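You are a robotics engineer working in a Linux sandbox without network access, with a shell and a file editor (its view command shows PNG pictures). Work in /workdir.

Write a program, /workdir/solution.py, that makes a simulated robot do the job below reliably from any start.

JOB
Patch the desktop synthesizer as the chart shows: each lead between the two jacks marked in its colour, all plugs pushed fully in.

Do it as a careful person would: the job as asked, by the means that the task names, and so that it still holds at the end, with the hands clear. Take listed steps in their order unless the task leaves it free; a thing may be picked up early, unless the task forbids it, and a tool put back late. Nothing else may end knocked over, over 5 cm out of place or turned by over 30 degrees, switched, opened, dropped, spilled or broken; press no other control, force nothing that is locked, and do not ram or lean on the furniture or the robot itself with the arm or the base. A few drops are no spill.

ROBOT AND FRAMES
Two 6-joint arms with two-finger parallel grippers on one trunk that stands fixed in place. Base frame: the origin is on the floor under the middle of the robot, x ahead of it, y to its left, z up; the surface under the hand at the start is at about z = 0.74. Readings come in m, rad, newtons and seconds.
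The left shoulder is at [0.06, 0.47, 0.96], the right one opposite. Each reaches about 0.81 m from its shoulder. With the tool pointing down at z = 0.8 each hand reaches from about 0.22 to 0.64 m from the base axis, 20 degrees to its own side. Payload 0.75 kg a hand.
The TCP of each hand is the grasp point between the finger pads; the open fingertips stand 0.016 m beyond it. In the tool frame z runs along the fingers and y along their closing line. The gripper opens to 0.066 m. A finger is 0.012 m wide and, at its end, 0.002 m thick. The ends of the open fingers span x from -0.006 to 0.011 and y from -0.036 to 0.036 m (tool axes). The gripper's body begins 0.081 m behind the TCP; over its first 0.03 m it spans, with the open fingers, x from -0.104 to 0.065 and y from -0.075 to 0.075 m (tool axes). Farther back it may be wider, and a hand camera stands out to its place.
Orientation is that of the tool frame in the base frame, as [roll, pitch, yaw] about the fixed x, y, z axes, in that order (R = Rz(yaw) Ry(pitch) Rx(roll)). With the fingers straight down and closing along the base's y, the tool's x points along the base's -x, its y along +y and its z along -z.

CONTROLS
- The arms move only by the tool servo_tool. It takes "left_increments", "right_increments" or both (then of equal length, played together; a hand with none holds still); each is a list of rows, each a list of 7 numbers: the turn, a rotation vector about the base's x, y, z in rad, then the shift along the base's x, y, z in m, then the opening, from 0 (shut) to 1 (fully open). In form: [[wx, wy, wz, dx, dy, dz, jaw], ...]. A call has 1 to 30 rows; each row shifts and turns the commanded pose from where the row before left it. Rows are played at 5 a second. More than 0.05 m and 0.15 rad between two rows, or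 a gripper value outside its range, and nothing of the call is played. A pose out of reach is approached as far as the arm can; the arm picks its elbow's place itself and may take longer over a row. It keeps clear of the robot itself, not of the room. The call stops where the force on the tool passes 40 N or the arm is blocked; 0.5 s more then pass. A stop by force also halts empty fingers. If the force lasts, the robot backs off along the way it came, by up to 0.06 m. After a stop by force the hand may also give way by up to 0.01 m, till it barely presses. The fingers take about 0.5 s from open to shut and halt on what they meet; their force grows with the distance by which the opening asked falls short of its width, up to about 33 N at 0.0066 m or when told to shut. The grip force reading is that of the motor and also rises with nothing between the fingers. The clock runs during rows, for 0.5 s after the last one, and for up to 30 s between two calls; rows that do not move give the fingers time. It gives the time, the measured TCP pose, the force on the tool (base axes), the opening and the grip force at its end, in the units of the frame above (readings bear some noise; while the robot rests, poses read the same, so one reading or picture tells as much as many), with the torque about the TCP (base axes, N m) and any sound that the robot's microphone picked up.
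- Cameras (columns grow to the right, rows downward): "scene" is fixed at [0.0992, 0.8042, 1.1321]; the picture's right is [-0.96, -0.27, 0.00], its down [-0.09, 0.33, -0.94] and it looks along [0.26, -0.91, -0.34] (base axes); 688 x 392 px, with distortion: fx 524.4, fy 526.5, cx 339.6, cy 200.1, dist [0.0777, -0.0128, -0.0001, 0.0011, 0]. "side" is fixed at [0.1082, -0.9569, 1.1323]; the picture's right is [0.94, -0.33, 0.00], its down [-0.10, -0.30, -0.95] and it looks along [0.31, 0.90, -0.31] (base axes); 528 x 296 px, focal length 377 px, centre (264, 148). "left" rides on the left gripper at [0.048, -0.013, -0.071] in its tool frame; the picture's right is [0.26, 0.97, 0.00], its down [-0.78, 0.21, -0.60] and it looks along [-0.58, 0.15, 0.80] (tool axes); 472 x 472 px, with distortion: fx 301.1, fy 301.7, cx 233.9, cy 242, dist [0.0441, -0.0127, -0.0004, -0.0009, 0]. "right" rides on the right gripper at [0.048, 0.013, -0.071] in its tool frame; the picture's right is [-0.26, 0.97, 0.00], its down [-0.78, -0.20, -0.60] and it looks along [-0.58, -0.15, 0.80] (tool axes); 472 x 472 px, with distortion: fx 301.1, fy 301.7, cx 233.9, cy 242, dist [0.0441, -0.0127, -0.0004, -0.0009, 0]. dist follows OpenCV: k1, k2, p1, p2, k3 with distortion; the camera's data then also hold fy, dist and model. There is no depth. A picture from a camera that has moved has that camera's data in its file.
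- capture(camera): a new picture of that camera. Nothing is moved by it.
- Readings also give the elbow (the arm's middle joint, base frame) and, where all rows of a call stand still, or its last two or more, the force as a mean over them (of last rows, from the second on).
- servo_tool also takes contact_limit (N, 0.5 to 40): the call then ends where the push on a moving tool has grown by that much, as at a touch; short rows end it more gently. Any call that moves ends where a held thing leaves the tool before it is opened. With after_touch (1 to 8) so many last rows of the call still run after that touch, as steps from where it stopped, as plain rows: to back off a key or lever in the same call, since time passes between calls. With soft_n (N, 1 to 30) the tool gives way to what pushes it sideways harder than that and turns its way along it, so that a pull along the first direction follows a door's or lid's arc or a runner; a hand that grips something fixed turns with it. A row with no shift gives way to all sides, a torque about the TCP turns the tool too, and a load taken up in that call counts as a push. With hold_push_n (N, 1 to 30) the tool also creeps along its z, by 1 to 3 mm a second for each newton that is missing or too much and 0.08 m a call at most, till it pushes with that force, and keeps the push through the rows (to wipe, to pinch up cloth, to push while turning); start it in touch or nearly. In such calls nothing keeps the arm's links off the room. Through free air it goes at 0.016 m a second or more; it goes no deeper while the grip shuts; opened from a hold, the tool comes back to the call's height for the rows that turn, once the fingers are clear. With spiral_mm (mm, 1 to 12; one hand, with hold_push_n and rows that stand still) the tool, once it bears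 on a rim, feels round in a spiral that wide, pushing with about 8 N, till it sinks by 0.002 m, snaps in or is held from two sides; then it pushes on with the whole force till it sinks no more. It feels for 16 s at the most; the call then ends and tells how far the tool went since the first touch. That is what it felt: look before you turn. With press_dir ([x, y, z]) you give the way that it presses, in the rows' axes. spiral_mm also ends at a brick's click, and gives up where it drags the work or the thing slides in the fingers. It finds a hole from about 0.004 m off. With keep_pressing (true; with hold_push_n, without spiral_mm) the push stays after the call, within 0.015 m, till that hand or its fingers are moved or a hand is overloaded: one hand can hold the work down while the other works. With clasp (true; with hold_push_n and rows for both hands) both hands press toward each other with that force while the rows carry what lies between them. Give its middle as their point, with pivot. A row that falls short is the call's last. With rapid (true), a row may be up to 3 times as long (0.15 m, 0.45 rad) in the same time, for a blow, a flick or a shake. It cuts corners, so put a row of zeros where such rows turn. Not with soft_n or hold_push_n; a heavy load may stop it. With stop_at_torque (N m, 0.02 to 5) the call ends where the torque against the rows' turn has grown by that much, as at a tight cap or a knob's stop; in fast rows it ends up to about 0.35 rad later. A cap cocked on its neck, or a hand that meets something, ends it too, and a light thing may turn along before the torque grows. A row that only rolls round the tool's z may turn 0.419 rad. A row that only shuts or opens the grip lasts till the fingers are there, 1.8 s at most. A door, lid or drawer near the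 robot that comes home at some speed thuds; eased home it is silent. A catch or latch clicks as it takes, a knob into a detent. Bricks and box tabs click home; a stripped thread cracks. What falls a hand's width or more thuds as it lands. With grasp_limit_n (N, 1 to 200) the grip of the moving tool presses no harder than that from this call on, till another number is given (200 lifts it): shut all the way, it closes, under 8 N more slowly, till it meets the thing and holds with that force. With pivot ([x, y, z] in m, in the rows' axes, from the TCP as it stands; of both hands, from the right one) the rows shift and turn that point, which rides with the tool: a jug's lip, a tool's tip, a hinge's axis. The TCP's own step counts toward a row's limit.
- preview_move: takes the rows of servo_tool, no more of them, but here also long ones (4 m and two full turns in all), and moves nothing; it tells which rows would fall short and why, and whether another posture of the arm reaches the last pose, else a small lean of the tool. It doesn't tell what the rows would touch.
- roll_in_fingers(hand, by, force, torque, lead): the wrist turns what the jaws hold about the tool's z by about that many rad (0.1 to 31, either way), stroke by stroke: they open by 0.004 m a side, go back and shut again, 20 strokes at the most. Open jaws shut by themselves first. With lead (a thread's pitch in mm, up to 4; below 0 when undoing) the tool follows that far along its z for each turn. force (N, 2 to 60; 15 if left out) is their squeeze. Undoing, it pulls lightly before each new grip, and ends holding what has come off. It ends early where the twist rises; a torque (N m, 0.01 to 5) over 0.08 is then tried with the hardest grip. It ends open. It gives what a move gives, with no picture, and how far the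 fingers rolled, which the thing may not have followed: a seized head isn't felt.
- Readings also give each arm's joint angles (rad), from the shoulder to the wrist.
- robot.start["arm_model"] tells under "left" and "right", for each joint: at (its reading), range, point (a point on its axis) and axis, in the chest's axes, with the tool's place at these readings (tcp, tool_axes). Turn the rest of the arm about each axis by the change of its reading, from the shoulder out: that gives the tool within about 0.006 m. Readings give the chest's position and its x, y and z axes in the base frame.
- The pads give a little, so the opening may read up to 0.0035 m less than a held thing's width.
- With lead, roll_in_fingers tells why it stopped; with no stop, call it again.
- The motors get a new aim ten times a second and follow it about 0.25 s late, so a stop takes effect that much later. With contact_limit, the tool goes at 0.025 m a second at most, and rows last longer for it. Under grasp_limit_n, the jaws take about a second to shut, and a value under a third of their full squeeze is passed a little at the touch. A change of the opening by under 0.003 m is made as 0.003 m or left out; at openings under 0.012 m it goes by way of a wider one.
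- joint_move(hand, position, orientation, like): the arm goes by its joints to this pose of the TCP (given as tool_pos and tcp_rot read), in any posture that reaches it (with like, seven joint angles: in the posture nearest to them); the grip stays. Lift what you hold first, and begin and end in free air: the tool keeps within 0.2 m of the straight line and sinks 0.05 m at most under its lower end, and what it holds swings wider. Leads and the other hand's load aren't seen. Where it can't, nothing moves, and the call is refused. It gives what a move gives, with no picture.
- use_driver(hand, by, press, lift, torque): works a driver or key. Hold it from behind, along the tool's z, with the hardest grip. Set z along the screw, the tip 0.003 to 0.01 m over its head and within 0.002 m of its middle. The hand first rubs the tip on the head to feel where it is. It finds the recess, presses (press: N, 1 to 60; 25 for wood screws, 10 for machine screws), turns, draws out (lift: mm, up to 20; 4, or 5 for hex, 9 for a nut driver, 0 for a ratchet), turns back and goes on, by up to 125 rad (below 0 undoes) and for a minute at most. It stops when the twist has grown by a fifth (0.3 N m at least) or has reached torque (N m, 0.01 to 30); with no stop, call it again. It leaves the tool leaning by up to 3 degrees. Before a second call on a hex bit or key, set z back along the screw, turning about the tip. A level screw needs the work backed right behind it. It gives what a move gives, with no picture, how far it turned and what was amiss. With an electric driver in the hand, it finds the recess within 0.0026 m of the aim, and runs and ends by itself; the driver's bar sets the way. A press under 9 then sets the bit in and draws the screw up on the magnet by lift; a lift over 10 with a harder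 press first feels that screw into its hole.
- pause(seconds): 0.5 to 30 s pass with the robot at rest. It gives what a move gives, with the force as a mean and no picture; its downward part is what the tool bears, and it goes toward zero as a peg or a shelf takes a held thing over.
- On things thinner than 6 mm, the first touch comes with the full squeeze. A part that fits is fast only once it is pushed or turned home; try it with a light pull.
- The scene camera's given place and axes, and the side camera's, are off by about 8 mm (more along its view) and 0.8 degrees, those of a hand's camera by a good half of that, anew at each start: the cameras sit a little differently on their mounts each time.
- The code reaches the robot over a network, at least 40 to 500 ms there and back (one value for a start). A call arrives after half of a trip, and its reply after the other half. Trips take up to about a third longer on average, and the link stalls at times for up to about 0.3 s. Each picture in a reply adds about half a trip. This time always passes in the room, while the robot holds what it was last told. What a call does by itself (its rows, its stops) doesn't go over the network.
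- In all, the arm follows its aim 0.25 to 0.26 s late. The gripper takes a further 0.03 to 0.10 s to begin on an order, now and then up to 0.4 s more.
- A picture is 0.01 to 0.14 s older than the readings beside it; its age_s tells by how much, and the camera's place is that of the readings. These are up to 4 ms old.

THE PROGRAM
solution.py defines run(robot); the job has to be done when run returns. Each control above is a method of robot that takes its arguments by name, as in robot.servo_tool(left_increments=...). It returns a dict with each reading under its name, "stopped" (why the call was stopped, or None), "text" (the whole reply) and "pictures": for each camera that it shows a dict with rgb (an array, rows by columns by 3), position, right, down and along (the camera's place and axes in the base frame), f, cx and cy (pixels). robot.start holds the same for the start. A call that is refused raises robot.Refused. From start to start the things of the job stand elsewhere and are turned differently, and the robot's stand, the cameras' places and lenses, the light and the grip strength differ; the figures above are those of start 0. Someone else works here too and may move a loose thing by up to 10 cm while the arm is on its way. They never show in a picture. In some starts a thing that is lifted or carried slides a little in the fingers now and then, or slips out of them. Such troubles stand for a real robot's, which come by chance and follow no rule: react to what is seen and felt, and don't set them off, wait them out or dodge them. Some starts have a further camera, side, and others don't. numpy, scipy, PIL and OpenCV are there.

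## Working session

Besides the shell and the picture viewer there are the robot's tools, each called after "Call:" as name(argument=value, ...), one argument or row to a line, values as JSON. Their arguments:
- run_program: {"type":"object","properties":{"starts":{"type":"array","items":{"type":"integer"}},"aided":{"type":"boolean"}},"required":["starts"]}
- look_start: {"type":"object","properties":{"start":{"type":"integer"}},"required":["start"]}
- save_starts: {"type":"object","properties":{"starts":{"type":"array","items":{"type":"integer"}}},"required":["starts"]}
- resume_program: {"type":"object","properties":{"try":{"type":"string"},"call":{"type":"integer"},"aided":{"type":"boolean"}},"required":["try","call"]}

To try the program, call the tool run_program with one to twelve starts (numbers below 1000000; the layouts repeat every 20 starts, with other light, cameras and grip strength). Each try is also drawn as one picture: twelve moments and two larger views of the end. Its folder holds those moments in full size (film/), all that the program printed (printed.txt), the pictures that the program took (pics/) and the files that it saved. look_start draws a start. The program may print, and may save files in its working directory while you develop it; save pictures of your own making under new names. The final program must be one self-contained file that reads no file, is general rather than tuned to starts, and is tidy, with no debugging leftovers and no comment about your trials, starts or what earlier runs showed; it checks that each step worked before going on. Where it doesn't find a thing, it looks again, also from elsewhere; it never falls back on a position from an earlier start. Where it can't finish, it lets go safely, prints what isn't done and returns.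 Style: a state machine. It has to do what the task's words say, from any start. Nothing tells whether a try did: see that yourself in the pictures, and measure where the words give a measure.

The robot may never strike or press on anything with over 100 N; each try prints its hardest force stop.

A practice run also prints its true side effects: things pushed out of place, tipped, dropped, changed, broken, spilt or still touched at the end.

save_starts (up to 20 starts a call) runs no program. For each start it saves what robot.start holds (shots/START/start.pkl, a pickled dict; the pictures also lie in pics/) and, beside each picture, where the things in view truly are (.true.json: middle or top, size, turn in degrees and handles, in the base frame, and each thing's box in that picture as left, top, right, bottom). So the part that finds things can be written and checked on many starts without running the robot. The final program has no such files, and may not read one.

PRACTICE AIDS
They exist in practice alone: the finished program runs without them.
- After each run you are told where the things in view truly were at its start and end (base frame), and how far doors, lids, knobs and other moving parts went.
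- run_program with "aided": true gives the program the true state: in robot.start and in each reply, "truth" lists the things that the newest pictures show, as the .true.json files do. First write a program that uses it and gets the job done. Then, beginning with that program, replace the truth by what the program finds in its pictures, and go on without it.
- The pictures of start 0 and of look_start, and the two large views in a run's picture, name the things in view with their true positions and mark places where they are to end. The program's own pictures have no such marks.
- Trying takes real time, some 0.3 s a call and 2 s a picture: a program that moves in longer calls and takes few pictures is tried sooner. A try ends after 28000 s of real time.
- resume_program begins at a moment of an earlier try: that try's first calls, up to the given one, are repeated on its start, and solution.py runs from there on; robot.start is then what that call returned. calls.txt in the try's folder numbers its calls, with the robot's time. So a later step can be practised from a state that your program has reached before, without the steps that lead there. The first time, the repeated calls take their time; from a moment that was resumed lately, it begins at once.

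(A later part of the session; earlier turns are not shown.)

```bash
cd /workdir && cat src/f_plugs.py src/g_chart.py src/k_room.py
```

```text
# --------------------------------------------------------------------------
# Seeing the plugs
# --------------------------------------------------------------------------

HUES = {"red": 3, "orange": 24, "yellow": 46, "green": 131, "blue": 218}
COLOURS = [*HUES, "white"]

# A plug along its axis, from the barrel's middle toward the pin.
BARREL_RADIUS, BARREL_HALF = 0.006, 0.0112
PIN_RADIUS, PIN_TIP = 0.00175, 0.0257
LYING_Z = MAT_Z + BARREL_RADIUS
HOME_DEPTH = PIN_TIP - BARREL_HALF  # of the pin's tip under the panel


def colour_share(picture, colour):
    """How much each pixel looks like a lead of this colour, from 0 to 1."""
    smooth = picture.smooth
    high, low = smooth.max(axis=2), smooth.min(axis=2)
    saturation = (high - low) / (high + 10)
    if colour == "white":
        ground = cv2.medianBlur(np.uint8(low), 91) + 5.0
        return np.clip((low / ground - 1.3) / 0.4, 0, 1) * np.clip((0.42 - saturation) / 0.12, 0, 1)
    hue = cv2.cvtColor(smooth, cv2.COLOR_RGB2HSV)[..., 0]
    off = np.abs((hue - HUES[colour] + 180) % 360 - 180)
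    warm = HUES[colour] < 90
    match = np.clip(((13 if warm else 50) - off) / (5 if warm else 20), 0, 1)
    return match * np.clip((saturation - (0.38 if warm else 0.2)) / 0.25, 0, 1)


def plug_pattern(step):
    """Points round a lying plug, x toward its pin, weighted by whether they should have its colour."""
    grid = plane_grid(np.zeros(3), 0.024, 0.011, step).reshape(-1, 3)
    x, y = grid[:, 0], np.abs(grid[:, 1])
    barrel = (np.abs(x) < BARREL_HALF) & (y < BARREL_RADIUS)
    sleeve = (x <= -BARREL_HALF) & (y < 0.003)
    flank = ((y > BARREL_RADIUS + 0.001) & (x < BARREL_HALF)) | ((x < -0.014) & (y > 0.005))
    front = (x > BARREL_HALF + 0.001) & (x < 0.02) & (y < BARREL_RADIUS)
    weights = sum(weight * part / part.sum() for weight, part in ((0.75, barrel), (0.25, sleeve), (-0.6, flank), (-0.4, front)))
    return grid[weights != 0], weights[weights != 0]


def find_lying_plugs(picture, colour, centre, half, z=LYING_Z):
    """Plugs of a colour that lie at a height near a place: (score, middle, axis), the clearest first."""
    step = 0.001
    points = plane_grid(np.array([centre[0], centre[1], z]), half, half, step)
    flat, seen = picture.flattened(colour_share(picture, colour) * ~finger_mask(picture), points)
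    flat = flat * seen
    thick = cv2.distanceTransform((flat > 0.5).astype(np.uint8), cv2.DIST_L2, 3)
    count, labels, stats, middles = cv2.connectedComponentsWithStats((thick > 4).astype(np.uint8))
    pattern, weights = plug_pattern(0.0015)
    found = []
    for label in range(1, count):
        if stats[label, cv2.CC_STAT_AREA] > 500:
            continue
        best = (0.0, middles[label][::-1], 0.0)
        for angles, reach, stride in ((np.arange(0, 6.28, 0.2), 6, 3), (np.arange(-0.15, 0.16, 0.05), 2, 1)):
            shifts = best[1] + np.mgrid[-reach:reach + 1:stride, -reach:reach + 1:stride].reshape(2, -1).T
            for angle in best[2] + angles:
                where = shifts[:, None] + (pattern @ rot_z(angle).T)[:, :2] / step
                scores = map_coordinates(flat, where.transpose(2, 0, 1), order=1) @ weights
                if scores.max() > best[0]:
                    best = (scores.max(), shifts[scores.argmax()], angle)
        if best[0] > 0.5:
            found.append((best[0], points[0, 0] + step * np.append(best[1], 0), heading(best[2])))
    return sorted(found, key=lambda plug: -plug[0])


# Where a plug's outline is sampled: along the flanks of sleeve, barrel and pin, and round the barrel's rims.
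FLANK_LEVELS = np.concatenate([np.linspace(-0.0215, -0.015, 5), np.linspace(-0.0095, 0.0095, 12), np.linspace(0.016, 0.023, 5)])
FLANK_RADII = np.concatenate([np.linspace(0.0028, 0.0036, 5), np.full(12, BARREL_RADIUS - 0.0001), np.full(5, PIN_RADIUS)])
RIM_ANGLES = np.concatenate([np.linspace(0.5, 1.15, 4), np.pi - np.linspace(0.5, 1.15, 4)])


def plug_outline(middles, axes, eye):
    """For each of many poses of a plug: points on its outline, and the way the outline runs there."""
    middles, axes = middles[:, None], axes[:, None]
    height = ((eye - middles) * axes).sum(axis=2, keepdims=True)
    toward = unit(eye - middles - height * axes)
    side = np.cross(axes, toward)
    points = [middles + FLANK_LEVELS[:, None] * axes + sign * FLANK_RADII[:, None] * side for sign in (1, -1)]
    runs = [np.broadcast_to(axes, flank.shape) for flank in points]
    cos, sin = np.cos(RIM_ANGLES)[:, None], np.sin(RIM_ANGLES)[:, None]
    for level in (BARREL_HALF, -BARREL_HALF):
        bulge = toward * np.sign((level - height) * level)
        points.append(middles + level * axes + BARREL_RADIUS * (cos * side + sin * bulge))
        runs.append(cos * bulge - sin * side)
    return np.concatenate(points, axis=1), np.concatenate(runs, axis=1)


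def edge_field(picture, holder=None):
    """The edges of a picture, bright or dark alike, as complex numbers with twice their direction.

    The hand's own fingers are left out, and the nearer finger of the hand that took the picture holder.
    """
    slope = cv2.Sobel(picture.smooth, -1, 1, 0, scale=1 / 8) + 1j * cv2.Sobel(picture.smooth, -1, 0, 1, scale=1 / 8)
    field = (slope * slope).sum(axis=2) / (cv2.GaussianBlur((np.abs(slope) ** 2).sum(axis=2), (0, 0), 1.5) + 1.6 ** 2)
    hidden = np.uint8(finger_mask(picture))
    if holder is not None:
        points = finger_points(holder.opening)
        nearer = points[points[:, 1] * ((picture.pos - holder.tool_pos) @ holder.tool_rot)[1] > 0]
        outline = cv2.convexHull(np.int32(np.round(picture.pixels(placed(nearer, (holder.tool_pos, holder.tool_rot))))))
        cv2.polylines(cv2.fillConvexPoly(hidden, outline, 1), [outline], True, 1, 2)
    return field * (hidden == 0)


class View:
    """A picture to match plugs against, whose poses are given in some frame."""

    def __init__(self, picture, frame=(np.zeros(3), np.eye(3)), holder=None):
        self.picture, self.frame, self.edges = picture, frame, edge_field(picture, holder)

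    def match(self, middles, axes):
        """About how many points of each pose's outline lie on an edge that runs their way."""
        points, runs = plug_outline(placed(middles, self.frame), axes @ self.frame[1].T, self.picture.pos)
        pixels = self.picture.pixels(points)
        along = unit(self.picture.pixels(points + 1e-4 * runs) - pixels + 1e-9)
        edges = map_coordinates(self.edges, [pixels[..., 1], pixels[..., 0]], order=1)
        return -(edges * (along[..., 0] - 1j * along[..., 1]) ** 2).real.sum(axis=1)


def climb(merit, trials, scatter):
    """The parameters of the greatest merit, sought round the best of these trials."""
    random = np.random.default_rng(0)
    for shrink in 0.6 ** np.arange(7):
        best = trials[np.argsort(-merit(trials))[:25]]
        spread = np.cov(best.T) + np.diag((shrink * np.array(scatter)) ** 2)
        trials = np.vstack([best, random.multivariate_normal(best[0], spread, 200)])
    return trials[[merit(trials).argmax()]]


def grid_of(*ranges):
    return np.array(list(itertools.product(*ranges)), float)


def fit_held_plug(views, grip, swing_seen=None):
    """Middle and axis, in tool axes, of the plug that was taken with a grip; the views are in the tool's frame."""
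    meant = np.array([grip.swing, grip.at, 0.0, 0.0])
    swivel = 0.5 if grip.at > BARREL_HALF else 0.2      # its cable turns a plug that is held by the pin more easily

    def poses(x):
        swing, at, deeper, across = x.T[..., None]
        axes = np.sin(swing) * [1, 0, 0] + np.cos(swing) * [0, 0, 1]
        return PAD - at * axes + deeper * np.cross([0, 1, 0], axes) + across * [0, 1, 0], axes

    def merit(x):
        unusual = (((x - meant) / [swivel, 0.005, 0.003, 0.0005]) ** 2).sum(axis=1)
        if swing_seen is not None:
            unusual += np.minimum(((x[:, 0] - swing_seen) / 0.015) ** 2, 16)
        return sum(view.match(*poses(x)) for view in views) - 0.5 * unusual

    trials = meant + grid_of(swivel * np.linspace(-2.4, 2.4, round(80 * swivel) + 1), np.arange(-0.0088, 0.0089, 0.0008),
                             np.arange(-0.006, 0.0061, 0.001), [0])
    return poses(climb(merit, trials, (0.02, 0.0003, 0.0003, 0.0003)))


def fit_lying_plug(views, middle, axis):
    """Middle and axis of a free plug that the first view shows about here, pointing either way.

    With a second view, its height and slope are found too; with one, they are kept.
    """
    sight = unit(middle - views[0].picture.pos)
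    across = unit(np.cross(sight, axis))
    moves = np.array([np.cross(across, sight), across, sight / -sight[2]])

    def poses(x):
        yaw, dip = x.T[3:, :, None]
        return middle + x[:, :3] @ moves, unit(np.cos(dip) * (np.cos(yaw) * axis + np.sin(yaw) * across) + np.sin(dip) * sight)

    def merit_in(chosen):
        def merit(x):
            middles, axes = poses(x)
            aloft = np.minimum(((middles[:, 2] - LYING_Z) / 0.003) ** 2, 8)
            sloping = np.minimum((axes[:, 2] / 0.04) ** 2, 10) + (axes[:, 2] / 0.3) ** 2
            return sum(view.match(middles, axes) for view in chosen) - 0.5 * (aloft + sloping)
        return merit

    turns = np.concatenate([np.linspace(-0.12, 0.12, 5) + way for way in (0, np.pi)])
    trials = grid_of(np.arange(-0.004, 0.0041, 0.0008), np.arange(-0.0024, 0.0025, 0.0006), [0], turns, [0])
    best = climb(merit_in(views[:1]), trials, (0.0004, 0.0003, 0, 0.02, 0))
    if len(views) > 1:
        drops = middle[2] - np.arange(MAT_Z - 0.006, PANEL_Z + 0.03, 0.0015)
        trials = best + grid_of((-0.001, 0, 0.001), [0], drops, [0], np.arange(-0.9, 0.91, 0.1))
        best = climb(merit_in(views), trials, (0.0004, 0.0003, 0.001, 0.02, 0.05))
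    return poses(best)


def fit_standing_plug(views, ring):
    """Middle and axis of a plug that stands in a jack, home or not."""

    def poses(x):
        return ring + x, np.broadcast_to(-UP, x.shape)

    def merit(x):
        return sum(view.match(*poses(x)) for view in views) - 0.5 * ((x[:, :2] / 0.0005) ** 2).sum(axis=1)

    aside = (-0.0006, 0, 0.0006)
    return poses(climb(merit, grid_of(aside, aside, np.arange(BARREL_HALF - 0.001, PIN_TIP, 0.0005)), (0.0002,) * 3))


def cable_at(pictures, ring):
    """The way to push a cable that all these pictures show lying on or against a jack; None if there is none."""
    circle = np.array([heading(angle) for angle in np.linspace(0, 2 * np.pi, 48, endpoint=False)])
    for colour in COLOURS:
        radii, height = ((0.0082,), 0.0007) if colour == "white" else ((0.004, 0.006, 0.0078), 0.002)
        offsets = np.vstack([radius * circle for radius in radii])
        shares = [picture.sample(colour_share(picture, colour), picture.pixels(ring + offsets + height * UP)) for picture in pictures]
        covered = offsets[np.min(shares, axis=0) > 0.5, :2]
        if len(covered) >= 4 * len(radii):
            across = np.linalg.eigh(np.cov(covered.T))[1][:, 0]
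            return np.append(across if across @ covered.mean(axis=0) > 0 else -across, 0.0)
    return None


# --------------------------------------------------------------------------
# Reading the chart
# --------------------------------------------------------------------------

# The chart leans back behind the synthesizer; its drawing of the panel, in the panel's frame.
CHART_MIDDLE, CHART_SLOPE = np.array([0.255, 0.0, 0.089]), 1.04
CHART_SCALE = 1.23


def find_discs(picture, points):
    """Coloured discs on a dark ground, in a plane given as a millimetre grid: (colour, place)."""
    radius = np.hypot(*np.mgrid[-15:16, -15:16])
    disc, around = np.uint8(radius <= 6), np.float32(np.abs(radius - 13.5) <= 1)
    around /= around.sum()
    grey, seen = picture.flattened(picture.grey, points)
    if not seen.any():
        return []
    paper = np.percentile(grey[seen], 90)
    dark = cv2.filter2D(np.float32(seen & (grey < 0.6 * paper)), -1, around) > 0.6
    found = []
    for colour in COLOURS:
        share = picture.flattened(colour_share(picture, colour), points)[0] * seen
        if colour == "white":
            share = share * (grey > 0.7 * paper)
        inner = cv2.erode(share, disc)
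        marked = dark & (inner > 0.5) & (inner - cv2.filter2D(share, -1, around) > 0.25)
        middles = cv2.connectedComponentsWithStats(marked.astype(np.uint8))[3][1:]
        found += [(colour, 0.001 * middle[::-1]) for middle in middles]
    return found


def read_chart(calibration, picture):
    """The colour of each jack whose mark a picture shows; empty unless the marks fit the jacks in one way only."""
    points = plane_grid(calibration.from_panel(CHART_MIDDLE), 0.2, 0.32, 0.001, rot_z(calibration.yaw) @ rot_y(-CHART_SLOPE))
    discs = find_discs(picture, points)
    places = np.array([place for _, place in discs])
    grid = np.array([grid_place(jack)[:2] for jack in JACKS])
    design = np.column_stack([grid, np.ones(len(grid))])
    readings = set()
    for scale, place, anchor in itertools.product(CHART_SCALE * np.array([1.0, 0.85, 1.15]), places, grid):
        expected = place + scale * (grid - anchor)
        for tolerance in (0.018, 0.012, 0.006):
            gaps = np.linalg.norm(expected[:, None] - places[None], axis=2)
            hit, disc = gaps.min(axis=1) < tolerance, gaps.argmin(axis=1)
            if hit.sum() < 7:
                break
            expected = design @ np.linalg.lstsq(design[hit], places[disc[hit]], rcond=None)[0]
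        else:
            readings.add(tuple((JACKS[k], discs[disc[k]][0]) for k in np.flatnonzero(hit)))
    best, rival = (sorted(readings, key=len, reverse=True) + [(), ()])[:2]
    return dict(best) if len(best) >= 10 and len(best) > len(rival) else {}


# --------------------------------------------------------------------------
# Keeping clear of things
# --------------------------------------------------------------------------

PLATFORM_LOW, PLATFORM_HIGH = np.array([-1.0, -1.0, 0.0]), np.array([0.168, 1.0, 0.838])
DESK_LOW, DESK_HIGH = np.array([-0.205, -0.44, -0.1]), np.array([0.16, 0.44, 0.1])
CASE_LOW, CASE_HIGH = np.array([-0.064, -0.166, -0.1]), np.array([0.086, 0.166, 0.0])
CHART_LOW, CHART_HIGH = np.array([-0.16, -0.21, -0.1]), np.array([0.125, 0.21, 0.005])
KNOB_RADIUS, KNOB_HEIGHT = 0.009, 0.016
SEATED_HEIGHT = 0.05    # a seated plug with the stiff start of its cable


def box_points(low, high):
    ranges = [np.linspace(a, b, int((b - a) / 0.016) + 2) for a, b in zip(low, high)]
    points = np.stack(np.meshgrid(*ranges), axis=-1).reshape(-1, 3)
    return points[(np.isclose(points, low) | np.isclose(points, high)).any(axis=1)]


# The gripper's body with its wrist, and its two cameras, in tool axes.
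PALM_POINTS = np.vstack([box_points((-0.026, -0.075, -0.111), (0.026, 0.075, -0.081)),
                         box_points((-0.03, -0.03, -0.2), (0.03, 0.03, -0.185))])
CAMERA_POINTS = np.vstack([box_points((0.042, -0.026, -0.097), (0.065, 0.026, -0.076)),
                           box_points((-0.102, -0.023, -0.135), (-0.065, 0.023, -0.096))])
BODY_POINTS = np.vstack([PALM_POINTS, CAMERA_POINTS])
HAND_BALLS = np.array([[0, sign * y, z, radius] for sign in (-1, 1)
                       for y, z, radius in ((0.035, 0.005, 0.012), (0.045, -0.045, 0.02), (0.045, -0.096, 0.035))]
                      + [[-0.075, 0, -0.105, 0.04], [0.048, 0, -0.085, 0.025], [0, 0, -0.15, 0.04], [0, 0, -0.2, 0.04]])


SHUT_FINGERS = np.array([(x, sign * y, TIP_Z - back) for back in np.linspace(0, 0.072, 13) for sign in (-1, 1)
                         for x in (TIP_BACK - BACK_SLOPE * back, TIP_FRONT + FRONT_SLOPE * back)
                         for y in (0.0001 + INNER_SLOPE * back, TIP_THICKNESS + OUTER_SLOPE * back)])


def finger_points(opening):
    return SHUT_FINGERS + np.sign(SHUT_FINGERS) * [0, opening / 2, 0]


def placed(points, pose):
    return pose[0] + points @ pose[1].T


def box_gap(points, low, high):
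    beyond = np.maximum(low - points, points - high)
    return (np.linalg.norm(np.maximum(beyond, 0), axis=1) + np.minimum(beyond.max(axis=1), 0)).min()


def post_gaps(local, spots, radius, height):
    """Gaps between points in the panel's frame and an upright post at each of the spots."""
    feet = np.reshape([grid_place(spot)[:2] for spot in spots], (-1, 1, 2))
    out = np.linalg.norm(local[:, :2] - feet, axis=2) - radius
    above = local[:, 2] - height
    return np.where(above > 0, np.hypot(np.maximum(out, 0), above), out).min(axis=1)


def room_gap(calibration, points, seated=()):
    """Least distance of points from the platform, the synthesizer, its seated plugs and the chart."""
    local = calibration.to_panel(points)
    return min(box_gap(points, PLATFORM_LOW, PLATFORM_HIGH),
               box_gap(local, CASE_LOW, CASE_HIGH),
               box_gap((local - CHART_MIDDLE) @ rot_y(-CHART_SLOPE), CHART_LOW, CHART_HIGH),
               *post_gaps(local, KNOBS, KNOB_RADIUS, KNOB_HEIGHT),
               *post_gaps(local, seated, BARREL_RADIUS, SEATED_HEIGHT))


def near_platform(pose):
    """Whether the robot itself would hold back from a pose, as it reads it."""
    return any(box_gap(placed(points, pose), PLATFORM_LOW, PLATFORM_HIGH) < margin
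               for points, margin in ((PALM_POINTS, 0.015), (CAMERA_POINTS, 0.006), (finger_points(0.03), 0.018)))


def on_desk(calibration, point):
    return point[0] > PLATFORM_HIGH[0] and box_gap(calibration.to_panel([point]), DESK_LOW, DESK_HIGH) < 0


def floor_under(calibration, point):
    """The height of what a thing at this place would lie on."""
    local = calibration.to_panel(point)[:2]
    return PANEL_Z if np.all((local > CASE_LOW[:2]) & (local < CASE_HIGH[:2])) else MAT_Z


def arm_balls(side, q):
    origins, _ = links(side, q)
    forearm = np.linspace(origins[3], origins[2], 6)[1:]
    return np.vstack([placed(HAND_BALLS[:, :3], forward(side, q)), forearm]), np.append(HAND_BALLS[:, 3], [0.035] * 5)


def arms_gap(side, q, other_q):
    """Least distance between the two arms."""
    (first, first_radii), (second, second_radii) = arm_balls(side, q), arm_balls(OTHER[side], other_q)
    return (np.linalg.norm(first[:, None] - second, axis=2) - first_radii[:, None] - second_radii).min()
```

```bash
cd /workdir && cat src/n_plan.py; cat dev.py; cat summ.py; cat out.sh; cat ed.py
```

```text
# --------------------------------------------------------------------------
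# Choosing grips, ways in and the order of work
# --------------------------------------------------------------------------

Plug = namedtuple("Plug", "colour middle axis")
# at: where along the plug the fingers close; swing: the angle from the fingers to its axis, toward the camera.
Grip = namedtuple("Grip", "side at swing twist")
WayIn = namedtuple("WayIn", "side azimuth cost blockers")

ON_BARREL, ON_PIN = -0.005, 0.021
PICK_OPENING, RELEASE_OPENING = 0.03, 0.022
# With this swing a plug can be taken from the mat, the hand leaning over its cable, and be put in upright.
SWING = 0.86
PASSING_COST = 2.5


def held_with(grip, colour=None):
    """The plug in tool axes, as a grip is meant to hold it."""
    axis = np.array([np.sin(grip.swing), 0.0, np.cos(grip.swing)])
    return Plug(colour, PAD - grip.at * axis, axis)


def swing_of(held):
    return np.arctan2(held.axis[0], held.axis[2])


def gripped_width(grip):
    return 2 * (PIN_RADIUS if grip.at == ON_PIN else BARREL_RADIUS)


def pose_on(plug, grip, roll=0.0, level=None):
    """Tool pose of a grip on a plug; the closing line is rolled about the plug from a given one, or from level."""
    axis = rot_z(grip.twist) @ plug.axis
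    closing = turn(roll * axis) @ (np.sign(grip.swing) * unit(np.cross(axis, UP)) if level is None else level)
    rot = np.column_stack([np.cross(closing, axis), closing, axis]) @ rot_y(-grip.swing)
    return plug.middle + grip.at * plug.axis - rot @ PAD, rot


def pick_pose(calibration, plug, grip):
    """Tool pose of a grip on a lying plug, with the fingertips just clear of what it lies on."""
    pose = pose_on(plug, grip)
    lowest = placed(finger_points(PICK_OPENING), pose)[:, 2].min()
    return shifted(pose, max(0.0, floor_under(calibration, plug.middle) + 0.001 - lowest) * UP)


def pick_cost(hand, plug, grip, seated):
    """How awkward it is to take or lay a plug with this grip; infinite if it can't be done."""
    pose = pick_pose(hand.calibration, plug, grip)
    q = hand.posture(pose)
    if q is None or hand.posture(shifted(pose, 0.03 * UP)) is None:
        return np.inf
    body = placed(BODY_POINTS, pose)
    body = min(room_gap(hand.calibration, body, seated), body[:, 2].min() - MAT_Z)
    fingers = room_gap(hand.calibration, placed(finger_points(PICK_OPENING), shifted(pose, 0.008 * UP)), seated)
    if body < 0.006 or fingers < 0.002:
        return np.inf
    return hand.strain(q) + np.exp((0.006 - body) / 0.006) + np.exp((0.002 - fingers) / 0.005) + 20 * grip.twist ** 2


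def is_ready(grip, side):
    """Whether a plug held with this grip can be put in by the hand of this side."""
    return grip[:3] == (side, ON_BARREL, SWING)


def is_passed(grip, side):
    """Whether it gets there from hand to hand: that hand always takes the barrel, the other one the pin."""
    return not is_ready(grip, side) and (grip.side == side) == (grip.at == ON_BARREL)


def grip_choices(hands, plug, side, seated):
    """The grips by which a lying plug can come to be put in by the hand of this side, each with its cost."""
    other = OTHER[side]
    choices = [(0.0, Grip(side, ON_BARREL, SWING, twist)) for twist in (0.0, 0.12, -0.12, 0.24, -0.24)]
    for sign in (1, -1):
        choices += [(PASSING_COST + abs(swing - 1.85), Grip(other, ON_PIN, sign * swing, 0.0)) for swing in (1.57, 1.85, 2.15)]
        for swing in (0.95, 1.25, 1.57, 1.9):
            choices += [(2 * PASSING_COST + abs(swing - 1.25), Grip(side, ON_BARREL, sign * swing, 0.0)),
                        (4 * PASSING_COST + abs(swing - 1.25), Grip(other, ON_BARREL, sign * swing, 0.0))]
    choices = [(cost + pick_cost(hands[grip.side], plug, grip, seated), grip) for cost, grip in choices]
    return [(cost, grip) for cost, grip in choices if cost < np.inf]


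def upright_pose(held, tip, azimuth):
    """Tool pose that has a held plug upright, with its pin's tip at a place."""
    rot = leaning(azimuth, swing_of(held))
    return tip - rot @ (held.middle + PIN_TIP * held.axis), rot


def ways_in(hand, jack, held):
    """Every way for a hand to bring a plug into a jack, with the jacks whose plugs would be in the way."""
    ways, calibration = [], hand.calibration
    for azimuth in INWARD[hand.side] * np.arange(-0.6, 2.0, 0.1):
        home = upright_pose(held, calibration.jack(jack) - HOME_DEPTH * UP, azimuth)
        postures = [hand.posture(pose) for pose in (home, shifted(home, 0.04 * UP))]
        if any(q is None for q in postures):
            continue
        body, fingers = placed(BODY_POINTS, home), placed(finger_points(RELEASE_OPENING), home)
        gap = room_gap(calibration, body)
        if gap < 0.005 or room_gap(calibration, fingers) < 0.002:
            continue
        between_fingers = placed(SHUT_FINGERS * [1, 0, 1], home)
        gaps = post_gaps(calibration.to_panel(np.vstack([body, fingers, between_fingers])), JACKS, BARREL_RADIUS, SEATED_HEIGHT)
        blockers = {other: 3 * np.exp((0.003 - gap) / 0.003) for other, gap in zip(JACKS, gaps) if other != jack}
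        bend = min(q[4] for q in postures)
        cost = 2 * hand.strain(postures[0]) + ((bend - 0.6) / 0.4) ** 2 + np.exp((0.005 - gap) / 0.006) + 0.6 * abs(azimuth)
        ways.append(WayIn(hand.side, azimuth, cost, blockers))
    return ways


def next_jack(calibration, ways, patch, seated, lying):
    """The jack to fill next, so that the whole rest of the job goes most easily.

    ways holds the ways into each jack that is still to be filled. A lead that is begun is best
    finished at once, and leads that lie nearer the synthesizer are best taken before those beyond.
    """
    jacks = list(ways)
    stages = np.arange(2 ** len(jacks))
    filled = {jack: np.full(len(stages), jack in seated) for jack in patch}
    filled.update({jack: (stages >> k) % 2 == 1 for k, jack in enumerate(jacks)})
    ends_in = {colour: sum(1 * filled[jack] for jack in patch if patch[jack] == colour) for colour in COLOURS}
    across = {colour: np.mean([calibration.to_panel(plug.middle)[1] for plug in plugs]) for colour, plugs in lying.items() if plugs}
    costs = []
    for jack in jacks:
        colour = patch[jack]
        cost = np.min([way.cost + sum(way.blockers[other] * filled[other] for other in patch if other != jack)
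                       for way in ways[jack]], axis=0)
        for other in set(COLOURS) - {colour}:
            cost += 1.0 * (ends_in[other] == 1)
            if colour in across and other in across and 0 < across[other] / across[colour] < 1:
                cost += 0.3 * (ends_in[other] == 0)
        if colour in across:
            cost += 1.0 * (ends_in[colour] == 0) * abs(across[colour] - grid_place(jack)[1])
        costs.append(cost)
    rest = np.zeros(len(stages))
    for stage in stages[-2::-1]:
        totals = [np.inf if stage >> k & 1 else cost[stage] + rest[stage | 1 << k] for k, cost in enumerate(costs)]
        rest[stage] = min(totals)
    return jacks[int(np.argmin(totals))]


# --------------------------------------------------------------------------
# Choosing where the hands meet, watch and lay down
# --------------------------------------------------------------------------

Meeting = namedtuple("Meeting", "pose grip roll")   # the giver's pose, and how the taker grips
STAND_OFF = 0.035


def taking_pose(held, giver_pose, grip, roll):
    """Tool pose of a grip on a plug that the other hand holds."""
    plug = Plug(held.colour, placed(held.middle, giver_pose), giver_pose[1] @ held.axis)
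    return pose_on(plug, grip, roll, giver_pose[1][:, 1])


def taking_gaps(held, grip, roll):
    """How far the taker's fingertips, and the rest of it, stay from the hand that gives a plug."""
    pose, fingers = taking_pose(held, (np.zeros(3), np.eye(3)), grip, roll), finger_points(RELEASE_OPENING)
    taker_body, taker_fingers = placed(BODY_POINTS, pose), placed(fingers, pose)
    return (cdist(taker_fingers, fingers).min(),
            min(cdist(taker_body, np.vstack([BODY_POINTS, fingers])).min(), cdist(taker_fingers, BODY_POINTS).min()))


def takings(held, giver_grip):
    """The grips with which the other hand can take a held plug without touching the giver: (cost, grip, roll)."""
    side = OTHER[giver_grip.side]
    grips = ([Grip(side, ON_BARREL, SWING, 0.0)] if giver_grip.at == ON_PIN
             else [Grip(side, ON_PIN, swing, 0.0) for swing in (1.85, -1.85, 2.15, -2.15)])
    found = []
    for grip, roll in itertools.product(grips, np.arange(-np.pi, np.pi, np.pi / 12)):
        tips, bodies = taking_gaps(held, grip, roll)
        if abs(np.sin(roll)) > 0.6 and tips > 0.003 and bodies > 0.03:
            found.append((np.cos(roll) ** 2 + 2 * np.exp((0.005 - tips) / 0.003) + np.exp((0.03 - bodies) / 0.015), grip, roll))
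    return found


def best_meeting(giver, taker, held, giver_grip, anchor):
    """Where to pass a plug from hand to hand, in the air before the synthesizer; anchor is the lead's other end."""

    def effort(hand, pose):
        q = hand.posture(pose)
        if q is None or placed(BODY_POINTS, pose)[:, 2].min() < TRAVEL_Z - 0.03:
            return np.inf
        return hand.strain(q) + 0.15 * np.abs(q - hand.joints)[3:].sum()

    offers = []
    for y, azimuth, lean, spin in itertools.product((-0.06, 0.0, 0.06), np.arange(0.3, 2.2, 0.45), np.arange(0.2, 1.3, 0.25),
                                                    np.arange(-np.pi, np.pi, np.pi / 8)):
        middle = np.array([max(giver.calibration.centre[0] - 0.11, 0.29), y, TRAVEL_Z + 0.01])
        rot = leaning(INWARD[giver.side] * azimuth, lean) @ rot_z(spin)
        pose = middle - rot @ held.middle, rot
        cable = 1 + rot @ held.axis @ unit(anchor - middle + 0.3 * UP) + np.exp((np.linalg.norm(anchor - middle) - 0.33) / 0.04)
        offers.append((effort(giver, pose) + cable, pose))
    least, best, options = np.inf, None, takings(held, giver_grip)
    for offer, pose in sorted(offers, key=lambda entry: entry[0]):
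        for cost, grip, roll in options:
            if offer + cost < least:
                taking = taking_pose(held, pose, grip, roll)
                cost += offer + (effort(taker, taking) + effort(taker, drawn_back(taking, 3 * STAND_OFF))) / 2
                if cost < least:
                    least, best = cost, Meeting(pose, grip, roll)
    if best is None:
        raise Trouble(f"there is no way to pass the {held.colour} plug to the {taker.side} hand")
    return best


def laying_place(hand, grip, colour, anchor, seated, avoid):
    """Where to lay a held plug on the mat: in the open, within its cable's reach, and away from the places to avoid."""
    calibration = hand.calibration
    spots = [(-0.115, y) for y in np.arange(-0.3, 0.31, 0.03)] + [(x, y) for x in (-0.06, 0.0) for y in (-0.28, -0.23, 0.23, 0.28)]
    best = (np.inf, None)
    for spot, yaw in itertools.product(spots, np.arange(-np.pi, np.pi, np.pi / 8)):
        laid = Plug(colour, calibration.from_panel([*spot, LYING_Z - PANEL_Z]), heading(yaw))
        span = np.linalg.norm(anchor - laid.middle)
        crowding = sum(4 * np.exp(-(np.linalg.norm(place - laid.middle) / 0.06) ** 2) for place in avoid)
        cost = crowding + np.exp((span - 0.3) / 0.015) + unit(anchor - laid.middle) @ laid.axis - 4 * min(abs(spot[1]), 0.23)
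        if cost < best[0]:
            best = min(best, (cost + pick_cost(hand, laid, grip, seated), laid), key=lambda entry: entry[0])
    if best[1] is None:
        raise Trouble(f"there is no place to lay the {colour} plug")
    return best[1]


def orbit_pose(hand, plug, seated):
    """A pose from which a hand that looks at a plug sees it from another side; None if there is none."""
    calibration, (pos, rot) = hand.calibration, hand.pose()
    views = []
    for angle in (0.6, -0.6, 0.4, -0.4):
        change = turn(angle * unit(plug.axis * [1, 1, 0]))
        pose = plug.middle + change @ (pos - plug.middle), change @ rot
        q = hand.posture(pose)
        if q is not None and room_gap(calibration, placed(np.vstack([BODY_POINTS, finger_points(FULL_OPENING)]), pose), seated) > 0.01:
            sight = np.linspace(plug.middle, placed(calibration.camera_in_tool(hand.side)[0], pose), 40)
            views.append((hand.strain(q) - 3 * abs(angle) + 3 * (room_gap(calibration, sight, seated) < 0.005), angle, pose))
    return min(views)[2] if views else None


def sight_gap(calibration, eye, target, seated):
    """How near a line of sight passes to the seated plugs."""
    return min(post_gaps(calibration.to_panel(np.linspace(target, eye, 40)), seated, BARREL_RADIUS, 0.04), default=1.0)


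def watch_poses(watcher, holder_pose, holder_q, jack, seated):
    """Poses from which one hand sees from the side how the other meets a jack, the best first."""
    calibration, ring = watcher.calibration, watcher.calibration.jack(jack)
    facing, inward = azimuth_of(holder_pose[1]), INWARD[watcher.side]
    views = []
    for angle, lean, distance in itertools.product(np.arange(1.2, 2.55, 0.1), (0.45, 0.6, 0.75, 0.9), (0.18, 0.21, 0.24, 0.28, 0.33)):
        pose = watcher.pose_to_see(ring + 0.015 * UP, leaning(facing + inward * angle, lean), distance)
        q = watcher.posture(pose)
        if q is None:
            continue
        apart = arms_gap(watcher.side, q, holder_q)
        if apart < 0.04 or room_gap(calibration, placed(np.vstack([BODY_POINTS, finger_points(FULL_OPENING)]), pose)) < 0.045:
            continue
        eye = placed(calibration.camera_in_tool(watcher.side)[0], pose)
        hidden = np.clip(1 - sight_gap(calibration, eye, ring, seated) / 0.014, 0, 1)
        views.append((watcher.strain(q) + 4 * hidden + ((angle - 1.95) / 0.35) ** 2 + ((lean - 0.75) / 0.3) ** 2 + distance / 0.08, angle, pose))
    views.sort(key=lambda view: view[0])
    unlike = []
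    for _, angle, pose in views:
        if all(abs(angle - other) > 0.15 for other, _ in unlike):
            unlike.append((angle, pose))
    return [pose for _, pose in unlike]


import pickle as _pk, traceback as _tb, time as _time, functools as _ft, builtins as _bi
np.set_printoptions(precision=4, suppress=True, linewidth=250)
_OUT=open('out.txt','w'); _CALLS=[]; _PICS=[]; _T=[0]; _STATES=[]; _TAG=['']; _BASE=[0]; _JOB=[None]
def note(*a):
    _bi.print(f'[{_BASE[0]+len(_CALLS)} p{len(_PICS)-1}]',*a,file=_OUT,flush=True)
def print(*a): note('PRINT',*a); _bi.print(*a)
def _mm(v): return (np.asarray(v)*1000).round(1)
class Spy:
    def __init__(s,r): s.r=r; s.start=r.start; s.Refused=r.Refused; s.truth=None
    def __getattr__(s,n):
        def f(**k):
            rep=getattr(s.r,n)(**k); _T[0]=rep.get('time',_T[0])
            _CALLS.append((n,k,{a:b for a,b in rep.items() if a not in('pictures','truth')})); s.last=rep
            if n=='capture': s.raw=rep['pictures'][k['camera']]; s.truth=rep.get('truth')
            if rep.get('stopped'): note('STOP',rep['stopped'])
            ex=[l for l in rep['text'].split('\n') if not l.startswith(('left','right','chest','time','taken','stopped','stops so far'))]
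            if n=='servo_tool' and ex: note('TEXT',ex)
            return rep
        return f
def _wrap(owner,name,after):
    g=globals(); old=g[name] if owner is None else getattr(owner,name)
    @_ft.wraps(old)
    def new(*a,**k):
        r=old(*a,**k)
        try: after(r,*a,**k)
        except Exception: note('DEVERR',_tb.format_exc())
        return r
    g.__setitem__(name,new) if owner is None else setattr(owner,name,new)
def _looked(p,self):
    c=self.calibration; raw=dict(self.robot.raw); raw['rgb']=np.asarray(raw['rgb'],np.uint8)
    _PICS.append(dict(raw=raw,side=self.side,joints=p.joints,opening=p.opening,x=c.x.copy(),cov=c.cov.astype(np.float32),call=_BASE[0]+len(_CALLS),truth=self.robot.truth,tag=_TAG[0],state=len(_STATES)-1))
_wrap(Hand,'look',_looked)
_LAST={}
_wrap(None,'track_panel',lambda r,c,p,*a: _LAST.__setitem__(p.side,r))
def _truth(job,colour,place):
    T=[t for t in (job.hands['left'].robot.truth or []) if t['name']==colour+' patch plug']
    return min(T,key=lambda t:np.linalg.norm(np.array(t['centre'])-place)) if T else None
def _true(job,colour,place):
    t=_truth(job,colour,place); return '' if t is None else f"T{t['centre']} {t.get('tilt','')}"
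_FITS=[]
_wrap(None,'fit_held_plug',lambda r,V,*g: _FITS.append([int(v.match(*r)[0]) for v in V[-2:]]))
def _measured(r,job,own=True,least=0):
    s=job.grip.side; rings=''.join(f"{len(_LAST[k])}{'+' if job.jack in _LAST[k] else '-'}" for k in (s,OTHER[s])); Rz=rot_z(job.way.azimuth); h=job.held; pose=job.hand.pose()
    t=_truth(job,h.colour,placed(h.middle,pose)); w=pose[1]@h.axis
    note('  meas',rings,_FITS,len(job.views),*(('tip',_mm(job.tip()@Rz),'tilt',np.degrees(w@Rz)[:2].round(1)) if own else ()),'held',round(np.degrees(swing_of(h)),1),_mm([(PAD-h.middle)@h.axis,(h.middle-PAD)@np.cross([0,1,0],h.axis),h.middle[1]]),'' if t is None else f"T{t.get('tilt')}/{np.degrees(np.arccos(-w[2])):.0f}"); _FITS.clear()
_wrap(Job,'measure',_measured)
def _desc(c,p): return f"{_mm(c.to_panel(p.middle)).round(0)} yaw{np.degrees(np.arctan2(p.axis[1],p.axis[0])):.0f} dip{np.degrees(np.arcsin(-p.axis[2])):.0f}"
def _lying(r,V,m,a):
    job=_JOB[0]
    if len(V)==1 and _TAG[0]!='pick': return
    pass; t=_truth(job,job.colour,r[0][0])
    note('  lying',[int(v.match(*r)[0]) for v in V],_desc(job.calibration,Plug('',r[0][0],r[1][0])),'moved',_mm(r[0][0]-m),'' if t is None else f"err{_mm(r[0][0]+0.0025*r[1][0]*0-t['centre']).round(0)} Tdip{90-t.get('tilt',90)}")
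_wrap(None,'fit_lying_plug',_lying)
_wrap(Job,'standing',lambda r,job,p,j: note('  standing',j,_mm(r[0]),np.int32(r[1]),_true(job,job.patch[j],job.calibration.jack(j))))
_wrap(None,'read_chart',lambda r,*a: note('  chart',len(r)))
_wrap(None,'cable_at',lambda r,*a: r is None or note('  cable',r.round(2)))
_RES=[]
def _followed(r,h,aims,learn=1.0):
    if len(aims)==5 and np.allclose(aims[0],aims[1]): _RES.append(str(_mm(h.read_pose()[0]-forward(h.side,aims[-1])[0])))
_wrap(Hand,'follow',_followed)
_wrap(Hand,'settle',lambda r,*a: (note('  settle',*_RES),_RES.clear()))
_wrap(Hand,'set_jaw',lambda r,h,w: w==0 and note('  shut',h.side,h.opening,h.reading('ft_force')))
_wrap(None,'best_meeting',lambda m,G,T,held,*a: note('  meeting axis',(m.pose[1]@held.axis).round(2),m.grip.swing,round(np.degrees(m.roll)),G.posture(m.pose).round(1),T.posture(taking_pose(held,m.pose,m.grip,m.roll)).round(1)))
_wrap(None,'laying_place',lambda p,h,*a: note('  lay at',_desc(h.calibration,p)))
_STEPS=[]
def _stepped(r,p,d):
    pos,rot=p.hand.read_pose(); Rz=rot_z(azimuth_of(rot))
    _STEPS.append(f"{p.depth*1000:.1f}/{p.force:.0f}({(((pos-p.start[0])@Rz)[0]*1000):.1f},{(((pos-p.start[0])@Rz)[1]*1000):.1f})"+('!' if 'snap' in p.heard else ''))
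_wrap(Push,'take_stock',_stepped)
def _freeze(x):
    if isinstance(x,tuple) and hasattr(x,'_fields'): return ('NT',type(x).__name__,[_freeze(v) for v in x])
    if isinstance(x,Counter): return ('CT',dict(x))
    if isinstance(x,dict): return ('D',[(_freeze(k),_freeze(v)) for k,v in x.items()])
    if isinstance(x,list): return ('L',[_freeze(v) for v in x])
    if isinstance(x,set): return ('S',[_freeze(v) for v in x])
    if isinstance(x,tuple): return ('T',[_freeze(v) for v in x])
    return ('V',x.copy() if isinstance(x,np.ndarray) else x)
def _thaw(x):
    k=x[0]
    if k=='NT': return globals()[x[1]](*[_thaw(v) for v in x[2]])
    if k=='CT': return Counter(x[1])
    if k=='D': return {_thaw(a):_thaw(b) for a,b in x[1]}
    if k in 'LTS': return dict(L=list,T=tuple,S=set)[k](_thaw(v) for v in x[1])
    return x[1]
def _snapshot(job):
    return dict(job=_freeze({k:v for k,v in job.__dict__.items() if k not in('hands','calibration','troubles','readings','views','push','pictures','survey')}),cal=_freeze(job.calibration.__dict__),
        hands={s:_freeze({k:v for k,v in h.__dict__.items() if k not in('robot','calibration','readings')}) for s,h in job.hands.items()},
        readings={k:v for k,v in job.hands['left'].readings.items() if k not in('pictures','truth','arm_model')})
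def _restore(job,S):
    job.__dict__.update(_thaw(S['job'])); job.calibration.__dict__.update(_thaw(S['cal']))
    for s,h in job.hands.items(): h.__dict__.update(_thaw(S['hands'][s]))
    job.hands['left'].readings.update(S['readings'])
    if job.plug is not None:
        for v in job.lying.values():
            for k,p in enumerate(v):
                if np.allclose(p.middle,job.plug.middle): job.plug=p
class _Halt(BaseException): pass
def _state(name):
    old=getattr(Job,name)
    @_ft.wraps(old)
    def new(job):
        _TAG[0]=name; _STATES.append(dict(name=name,call=_BASE[0]+len(_CALLS),time=_T[0],**_snapshot(job)))
        if HALT(job,name): raise _Halt
        info=''
        if name=='find': info=f"{job.patch[job.jack]} {job.jack} {job.way.side} az{job.way.azimuth:.1f} t{_T[0]:.0f}"
        if name=='pick': info=f"{job.grip.side} at{job.grip.at} sw{job.grip.swing} tw{job.grip.twist} for {job.way.side} az{job.way.azimuth:.1f}"
        if name in('watch','line_up'): info=f"az{job.way.azimuth:.1f}"
        if name not in('plan_grip','choose'): note(f'#{len(_STATES)-1}',name,info)
        try: return old(job)
        finally:
            if _STEPS: note('  push',' '.join(_STEPS)); _STEPS.clear()
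    setattr(Job,name,new)
for _n in 'survey study_chart choose find plan_grip pick lay offer take_over carry watch line_up sweep land press draw_out release take_again inspect recover let_go finish'.split():
    if hasattr(Job,_n): _state(_n)
RESUME=None
def HALT(job,name): return False
def run(robot):
    robot=Spy(robot); t0=_time.time()
    if RESUME:
        L=_pk.load(open(f'/workdir/runs/{RESUME[0]}/states.pkl','rb')); S=L['states'][RESUME[1]]; robot.start=L['start']; _BASE[0]=S['call']
    job=_JOB[0]=Job(robot)
    if RESUME: _restore(job,S); job.survey=getattr(job,RESUME[2] if len(RESUME)>2 else S['name'])
    try: job.run()
    except _Halt: note('HALT')
    except Exception: note(_tb.format_exc()); _bi.print(_tb.format_exc())
    note('END',len(job.seated),'t',_T[0],'real',round(_time.time()-t0))
    _pk.dump(dict(start=robot.start,states=_STATES),open('states.pkl','wb'))
    _pk.dump(dict(start=robot.start,calls=_CALLS,pics=_PICS,states=_STATES,mounts=job.calibration.mounts),open('log.pkl','wb'))
import sys,re,glob
for d in sorted(glob.glob(f'/workdir/runs/{sys.argv[1]}*/')):
    if len(sys.argv)>2 and d.rstrip('/').split('start')[-1] not in sys.argv[2:]: continue
    out=[]; cur=None
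    try: lines=open(d+'out.txt').read().split('\n')
    except Exception: print(d,'no out'); continue
    for l in lines:
        m=re.match(r'\[(\d+) p(-?\d+)\] (.*)',l)
        if not m:
            if l.strip(): out.append(l[:150])
            continue
        t=m[3].strip(); s=re.match(r'#(\d+) (\w+) ?(.*)',t)
        if s:
            n=s[2]
            if n=='find':
                w=s[3].split(); key=w[0][:2]+w[1][1]+w[2][0]
                out.append((f'| {key}#{s[1]}' if key!=cur else 'F')); cur=key
            elif n=='pick':
                w=s[3].split(); out.append(w[0][0]+('' if w[2]=='sw0.86' and w[1]=='at-0.005' else ('pin' if w[1]=='at0.021' else 'bar')+w[2][2:])+('' if w[3]=='tw0.0' else w[3]))
            elif n in('land','line_up','watch','carry','offer'): out.append(dict(land='L',line_up='u',watch='w',carry='c',offer='O')[n])
            elif n in('lay','sweep','draw_out','take_again','inspect','let_go'): out.append(n.upper())
        elif t.startswith('push') and '!' in t: out.append('%dN!'%max(int(x) for x in re.findall(r'/(\d+)\(',t)))
        elif t.startswith('push') and n=='press': out.append('NOSNAP')
        elif t.startswith('standing'): out.append('s'+t.split(')')[1].split()[0].replace('np.float64(',''))
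        elif t.startswith(('PRINT','STOP','DEVERR','Traceback')): out.append(f'<<{m[1]} p{m[2]} {t[:110].replace("PRINT Trouble: ","")}>>')
        elif t.startswith('END'): out.append('|| '+t)
    s=' '.join(out).replace(' c w u L ',' ').replace(' c w u ',' cwu ')
    print(d.split('/')[-2],s,'\n')
sed 's/np.float64//g; s/array//g; s/\[ */[/g; s/  */ /g' runs/$1/out.txt | grep -v 'stops so far' | grep -E "${2:-.}" | cut -c1-${3:-330}
def sub(f,a,b,n=1):
    f='/workdir/'+f; s=open(f).read(); assert s.count(a)>=1,(f,a); open(f,'w').write(s.replace(a,b) if n==0 else s.replace(a,b,n))
def cut(f,a,b,new):
    f='/workdir/'+f; s=open(f).read(); i=s.index(a); j=s.index(b,i) if b else len(s); open(f,'w').write(s[:i]+new+s[j:])
```

```bash
cd /workdir && python3 summ.py 023 2>&1 | cut -c1-900; ls runs | tail -15
```

```text
023_start22 | re01#3 l 10N! s1.2 | re11#13 l L 10N! s1.1 | ye41#24 r 13N! s0.2 | ye02#34 rpin1.57 O 13N! s0.3 | bl30#46 r 10N! s1.3 | bl12#56 rtw-0.12 7N! s-0.7 | gr31#66 l L L w u L 18N! s0.2 | gr21#81 lpin1.57 O cwu w u L 9N! s0.5 | wh32#95 l cwu SWEEP u SWEEP u L 12N! s0.3 | wh51#109 lpin1.85 O 15N! s0.3 | or52#121 r 11N! s0.1 | or42#131 r 11N! s0.3 INSPECT || END 12 t 973.1 real 1644 

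023_start24 | re01#3 l 9N! s-0.2 | re11#13 l 12N! s-0.2 | ye41#23 rpin1.85 O 12N! s-0.3 | ye02#35 rpin1.57 O 8N! s-0.2 | bl30#47 rpin1.57 O 12N! s1.0 | bl12#59 r L 11N! s0.2 | gr31#70 l L 11N! s0.6 | gr21#81 lpin1.85 O L 12N! s-0.1 | wh32#94 l 11N! s-0.5 | wh51#104 lpin1.85 O 10N! s-0.2 | or52#116 rpin1.57 O 11N! s-0.3 | or42#128 r L 10N! s0.8 INSPECT || END 12 t 1277.8 real 1999 

023_start25 | re01#3 l L 10N! s0.3 | re11#14 l 12N! s1.3 | ye41#24 r cwu w u L L 13N! s-0.0 | ye02#37 rpin1.85 O 8N! s0.1 | bl30#49 r L 12N! s-0.1 | bl12#60 rtw-0.12 12N! s-0.1 | gr31#70 l 9N! s0.3 | gr21#80 lpin1.57 O 11N! s0.1 | wh32#92 lpin1.85 O 8N! s1.3 | wh51#104 lpin1.57 O cwu w u L 13N! s0.2 | or52#118 r 11N! s0.1 | or42#128 r L 9N! s0.2 INSPECT || END 12 t 1147.1 real 1929 

023_start26 | re01#3 lpin1.85 O 10N! s1.6 | re11#15 ltw0.12 10N! s1.4 | ye41#25 r 10N! s0.0 | ye02#35 rpin1.85 O L L w u L 11N! s0.3 | bl30#52 r cwu w u L 10N! s0.1 | bl12#64 rtw-0.12 <<304 p96 STOP stopped in row 1 (right hand): the force on the tool passed its limit at 40 N (the readings are from afte>> <<304 p96 the right hand was held back: stopped in row 1 (right hand): the force on the tool passed its l>> F rtw-0.12 L 11N! s0.3 | gr31#80 l 11N! s-0.6 | gr21#90 lpin1.57 O cwu w u L L L w u L L L w u L L L w u L L L 11N! s0.1 | wh32#121 l 11N! s-0.3 | wh51#131 lpin1.85 O cwu w u L 12N! s-0.5 | or52#145 r 9N! s-0.3 | or42#155 rtw-0.12 10N! s-0.7 INSPECT || END 12 t 1127.3 real 1992 

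023_start27 | re01#3 l 7N! s-0.4 | re11#13 l 14N! s-0.4 | ye41#23 r 24N! s0.2 | ye02#33 rpin1.57 O 9N! s-0.4 | bl30#45 r 11N! s1.3 | bl12#55 rtw-0.12 16N! s-0.3 | gr21#65 l 13N! s-0.4 | gr31#75 ltw0.12 L 11N! s-0.2 | wh51#86 l 11N! s-0.5 | wh32#96 ltw0.24 cwu SWEEP u L 9N! s-0.3 | or52#108 r L 11N! s0.1 | or42#119 rtw-0.12 L 8N! s-0.6 INSPECT || END 12 t 919.8 real 1693 

023_start28 | re01#3 l 10N! s1.0 | re11#13 l 10N! s1.2 | ye41#23 r 10N! s-0.1 | ye02#33 rpin1.85 O 9N! s-0.2 | bl30#45 r 10N! s1.0 | bl12#55 rtw-0.12 10N! s0.2 | gr31#65 l 11N! s0.1 | gr21#75 ltw0.24 9N! s1.7 | wh32#85 lpin1.85 O 24N! s0.4 | wh51#97 lpin1.57 O cwu w u L 11N! s0.4 | or52#111 r 11N! s0.1 | or42#121 r 17N! s0.1 INSPECT || END 12 t 912.4 real 1588 

023_start29 | re01#3 l 19N! s0.8 | re11#13 l 10N! s-0.3 | ye41#23 r 27N! s-0.0 | ye02#33 rpin1.85 O 12N! s0.0 | bl30#45 r 11N! s1.3 | bl12#55 rtw-0.12 13N! s-0.8 | gr31#65 l 13N! s0.9 | gr21#75 lpin1.85 <<332 p96 the green plug was missed>> F lpin-1.85 O cwu w u L L 12N! s1.1 | wh32#95 l 11N! s-0.2 | wh51#105 lpin1.85 O cwu w u L 16N! s0.1 | or52#119 r 12N! s-0.0 | or42#129 r 15N! s-0.1 INSPECT || END 12 t 970.3 real 1687 

023_start30 | re01#3 l 10N! s0.2 | re11#13 l 11N! s1.4 | ye41#23 r cwu w u L 13N! s-0.4 | ye02#35 rpin1.57 O 10N! s1.1 | bl30#47 r 17N! s-0.0 | gr31#57 l 12N! s1.0 | gr21#67 lpin1.57 O 10N! s-0.5 | bl12#79 rtw-0.12 8N! s1.3 | wh32#89 l cwu SWEEP u L 10N! s-0.3 | wh51#101 lpin1.85 O c w <<470 p144 the white plug could not be seen over its jack>> LAY F r 18N! s-0.5 | or52#121 rbar1.25 O O L 10N! s-0.3 | or42#136 rtw-0.24 L 11N! s-0.5 INSPECT || END 12 t 1085.4 real 1991 

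023_start32 | re11#3 l 9N! s-0.4 | re01#13 ltw0.12 11N! s-0.4 | ye41#23 r 8N! s-0.3 | ye02#33 rbar1.25 O O 10N! s-0.6 | bl30#47 r 23N! s1.2 | bl12#57 rtw-0.12 L 10N! s0.0 | gr31#68 l 18N! s0.5 | gr21#78 lpin1.57 O L L w u L 8N! s-0.2 | wh32#95 l 11N! s-0.6 | wh51#105 lpin-1.57 O cwu w u L 7N! s0.2 | or52#119 r 8N! s0.0 | or42#129 r L L 11N! s-0.4 INSPECT || END 12 t 1084.9 real 2009 

023_start34 | re01#3 l 10N! s0.1 | re11#13 l 10N! s1.2 | ye41#23 r 8N! s0.0 | ye02#33 rpin1.57 O 11N! s-0.0 | bl30#45 r 13N! s-0.3 | bl12#55 rtw-0.12 L 11N! s0.0 | gr21#66 l 12N! s-0.4 | gr31#76 ltw0.12 L 11N! s0.9 | wh32#87 l cwu SWEEP u L 10N! s-0.5 | wh51#99 lpin1.85 O c O O cwu w u L 26N! s-0.3 | or52#118 r 25N! s1.3 | or42#128 r 22N! s0.6 INSPECT || END 12 t 1112.9 real 1913 

023_start36 | re01#3 l 10N! s-0.3 | re11#13 l 10N! s-0.0 | ye41#23 r L 11N! s-0.4 | ye02#34 rpin1.85 O 11N! s-0.1 | bl30#46 r 10N! s0.8 | bl12#56 rtw-0.12 L 11N! s0.1 | gr31#67 l 8N! s0.3 | gr21#77 lpin1.57 O L 12N! s0.4 | wh32#90 l 10N! s0.2 | wh51#100 lpin1.85 O cwu w u L 11N! s-0.1 | or52#114 r 10N! s-0.1 | or42#124 rtw-0.12 10N! s1.2 INSPECT || END 12 t 952.9 real 1699 

023_start37 | re01#3 l 9N! s-0.2 | re11#13 l 10N! s1.1 | ye41#23 r cwu w u L 10N! s-0.4 | ye02#35 rpin1.85 O 14N! s-0.0 | bl30#47 r 11N! s1.2 | bl12#57 rtw-0.12 14N! s1.1 | gr31#67 l 10N! s1.1 | gr21#77 ltw0.24 10N! s0.4 | wh32#87 l 12N! s1.7 | wh51#97 lpin-1.85 O cwu w u L 19N! s-0.0 | or52#111 r 8N! s-0.4 | or42#121 r 8N! s1.7 INSPECT || END 12 t 960.7 real 1706 

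023_start22
023_start24
023_start25
023_start26
023_start27
023_start28
023_start29
023_start30
023_start32
023_start34
023_start36
023_start37
r017_start0
r017_start11
r017_start2
```

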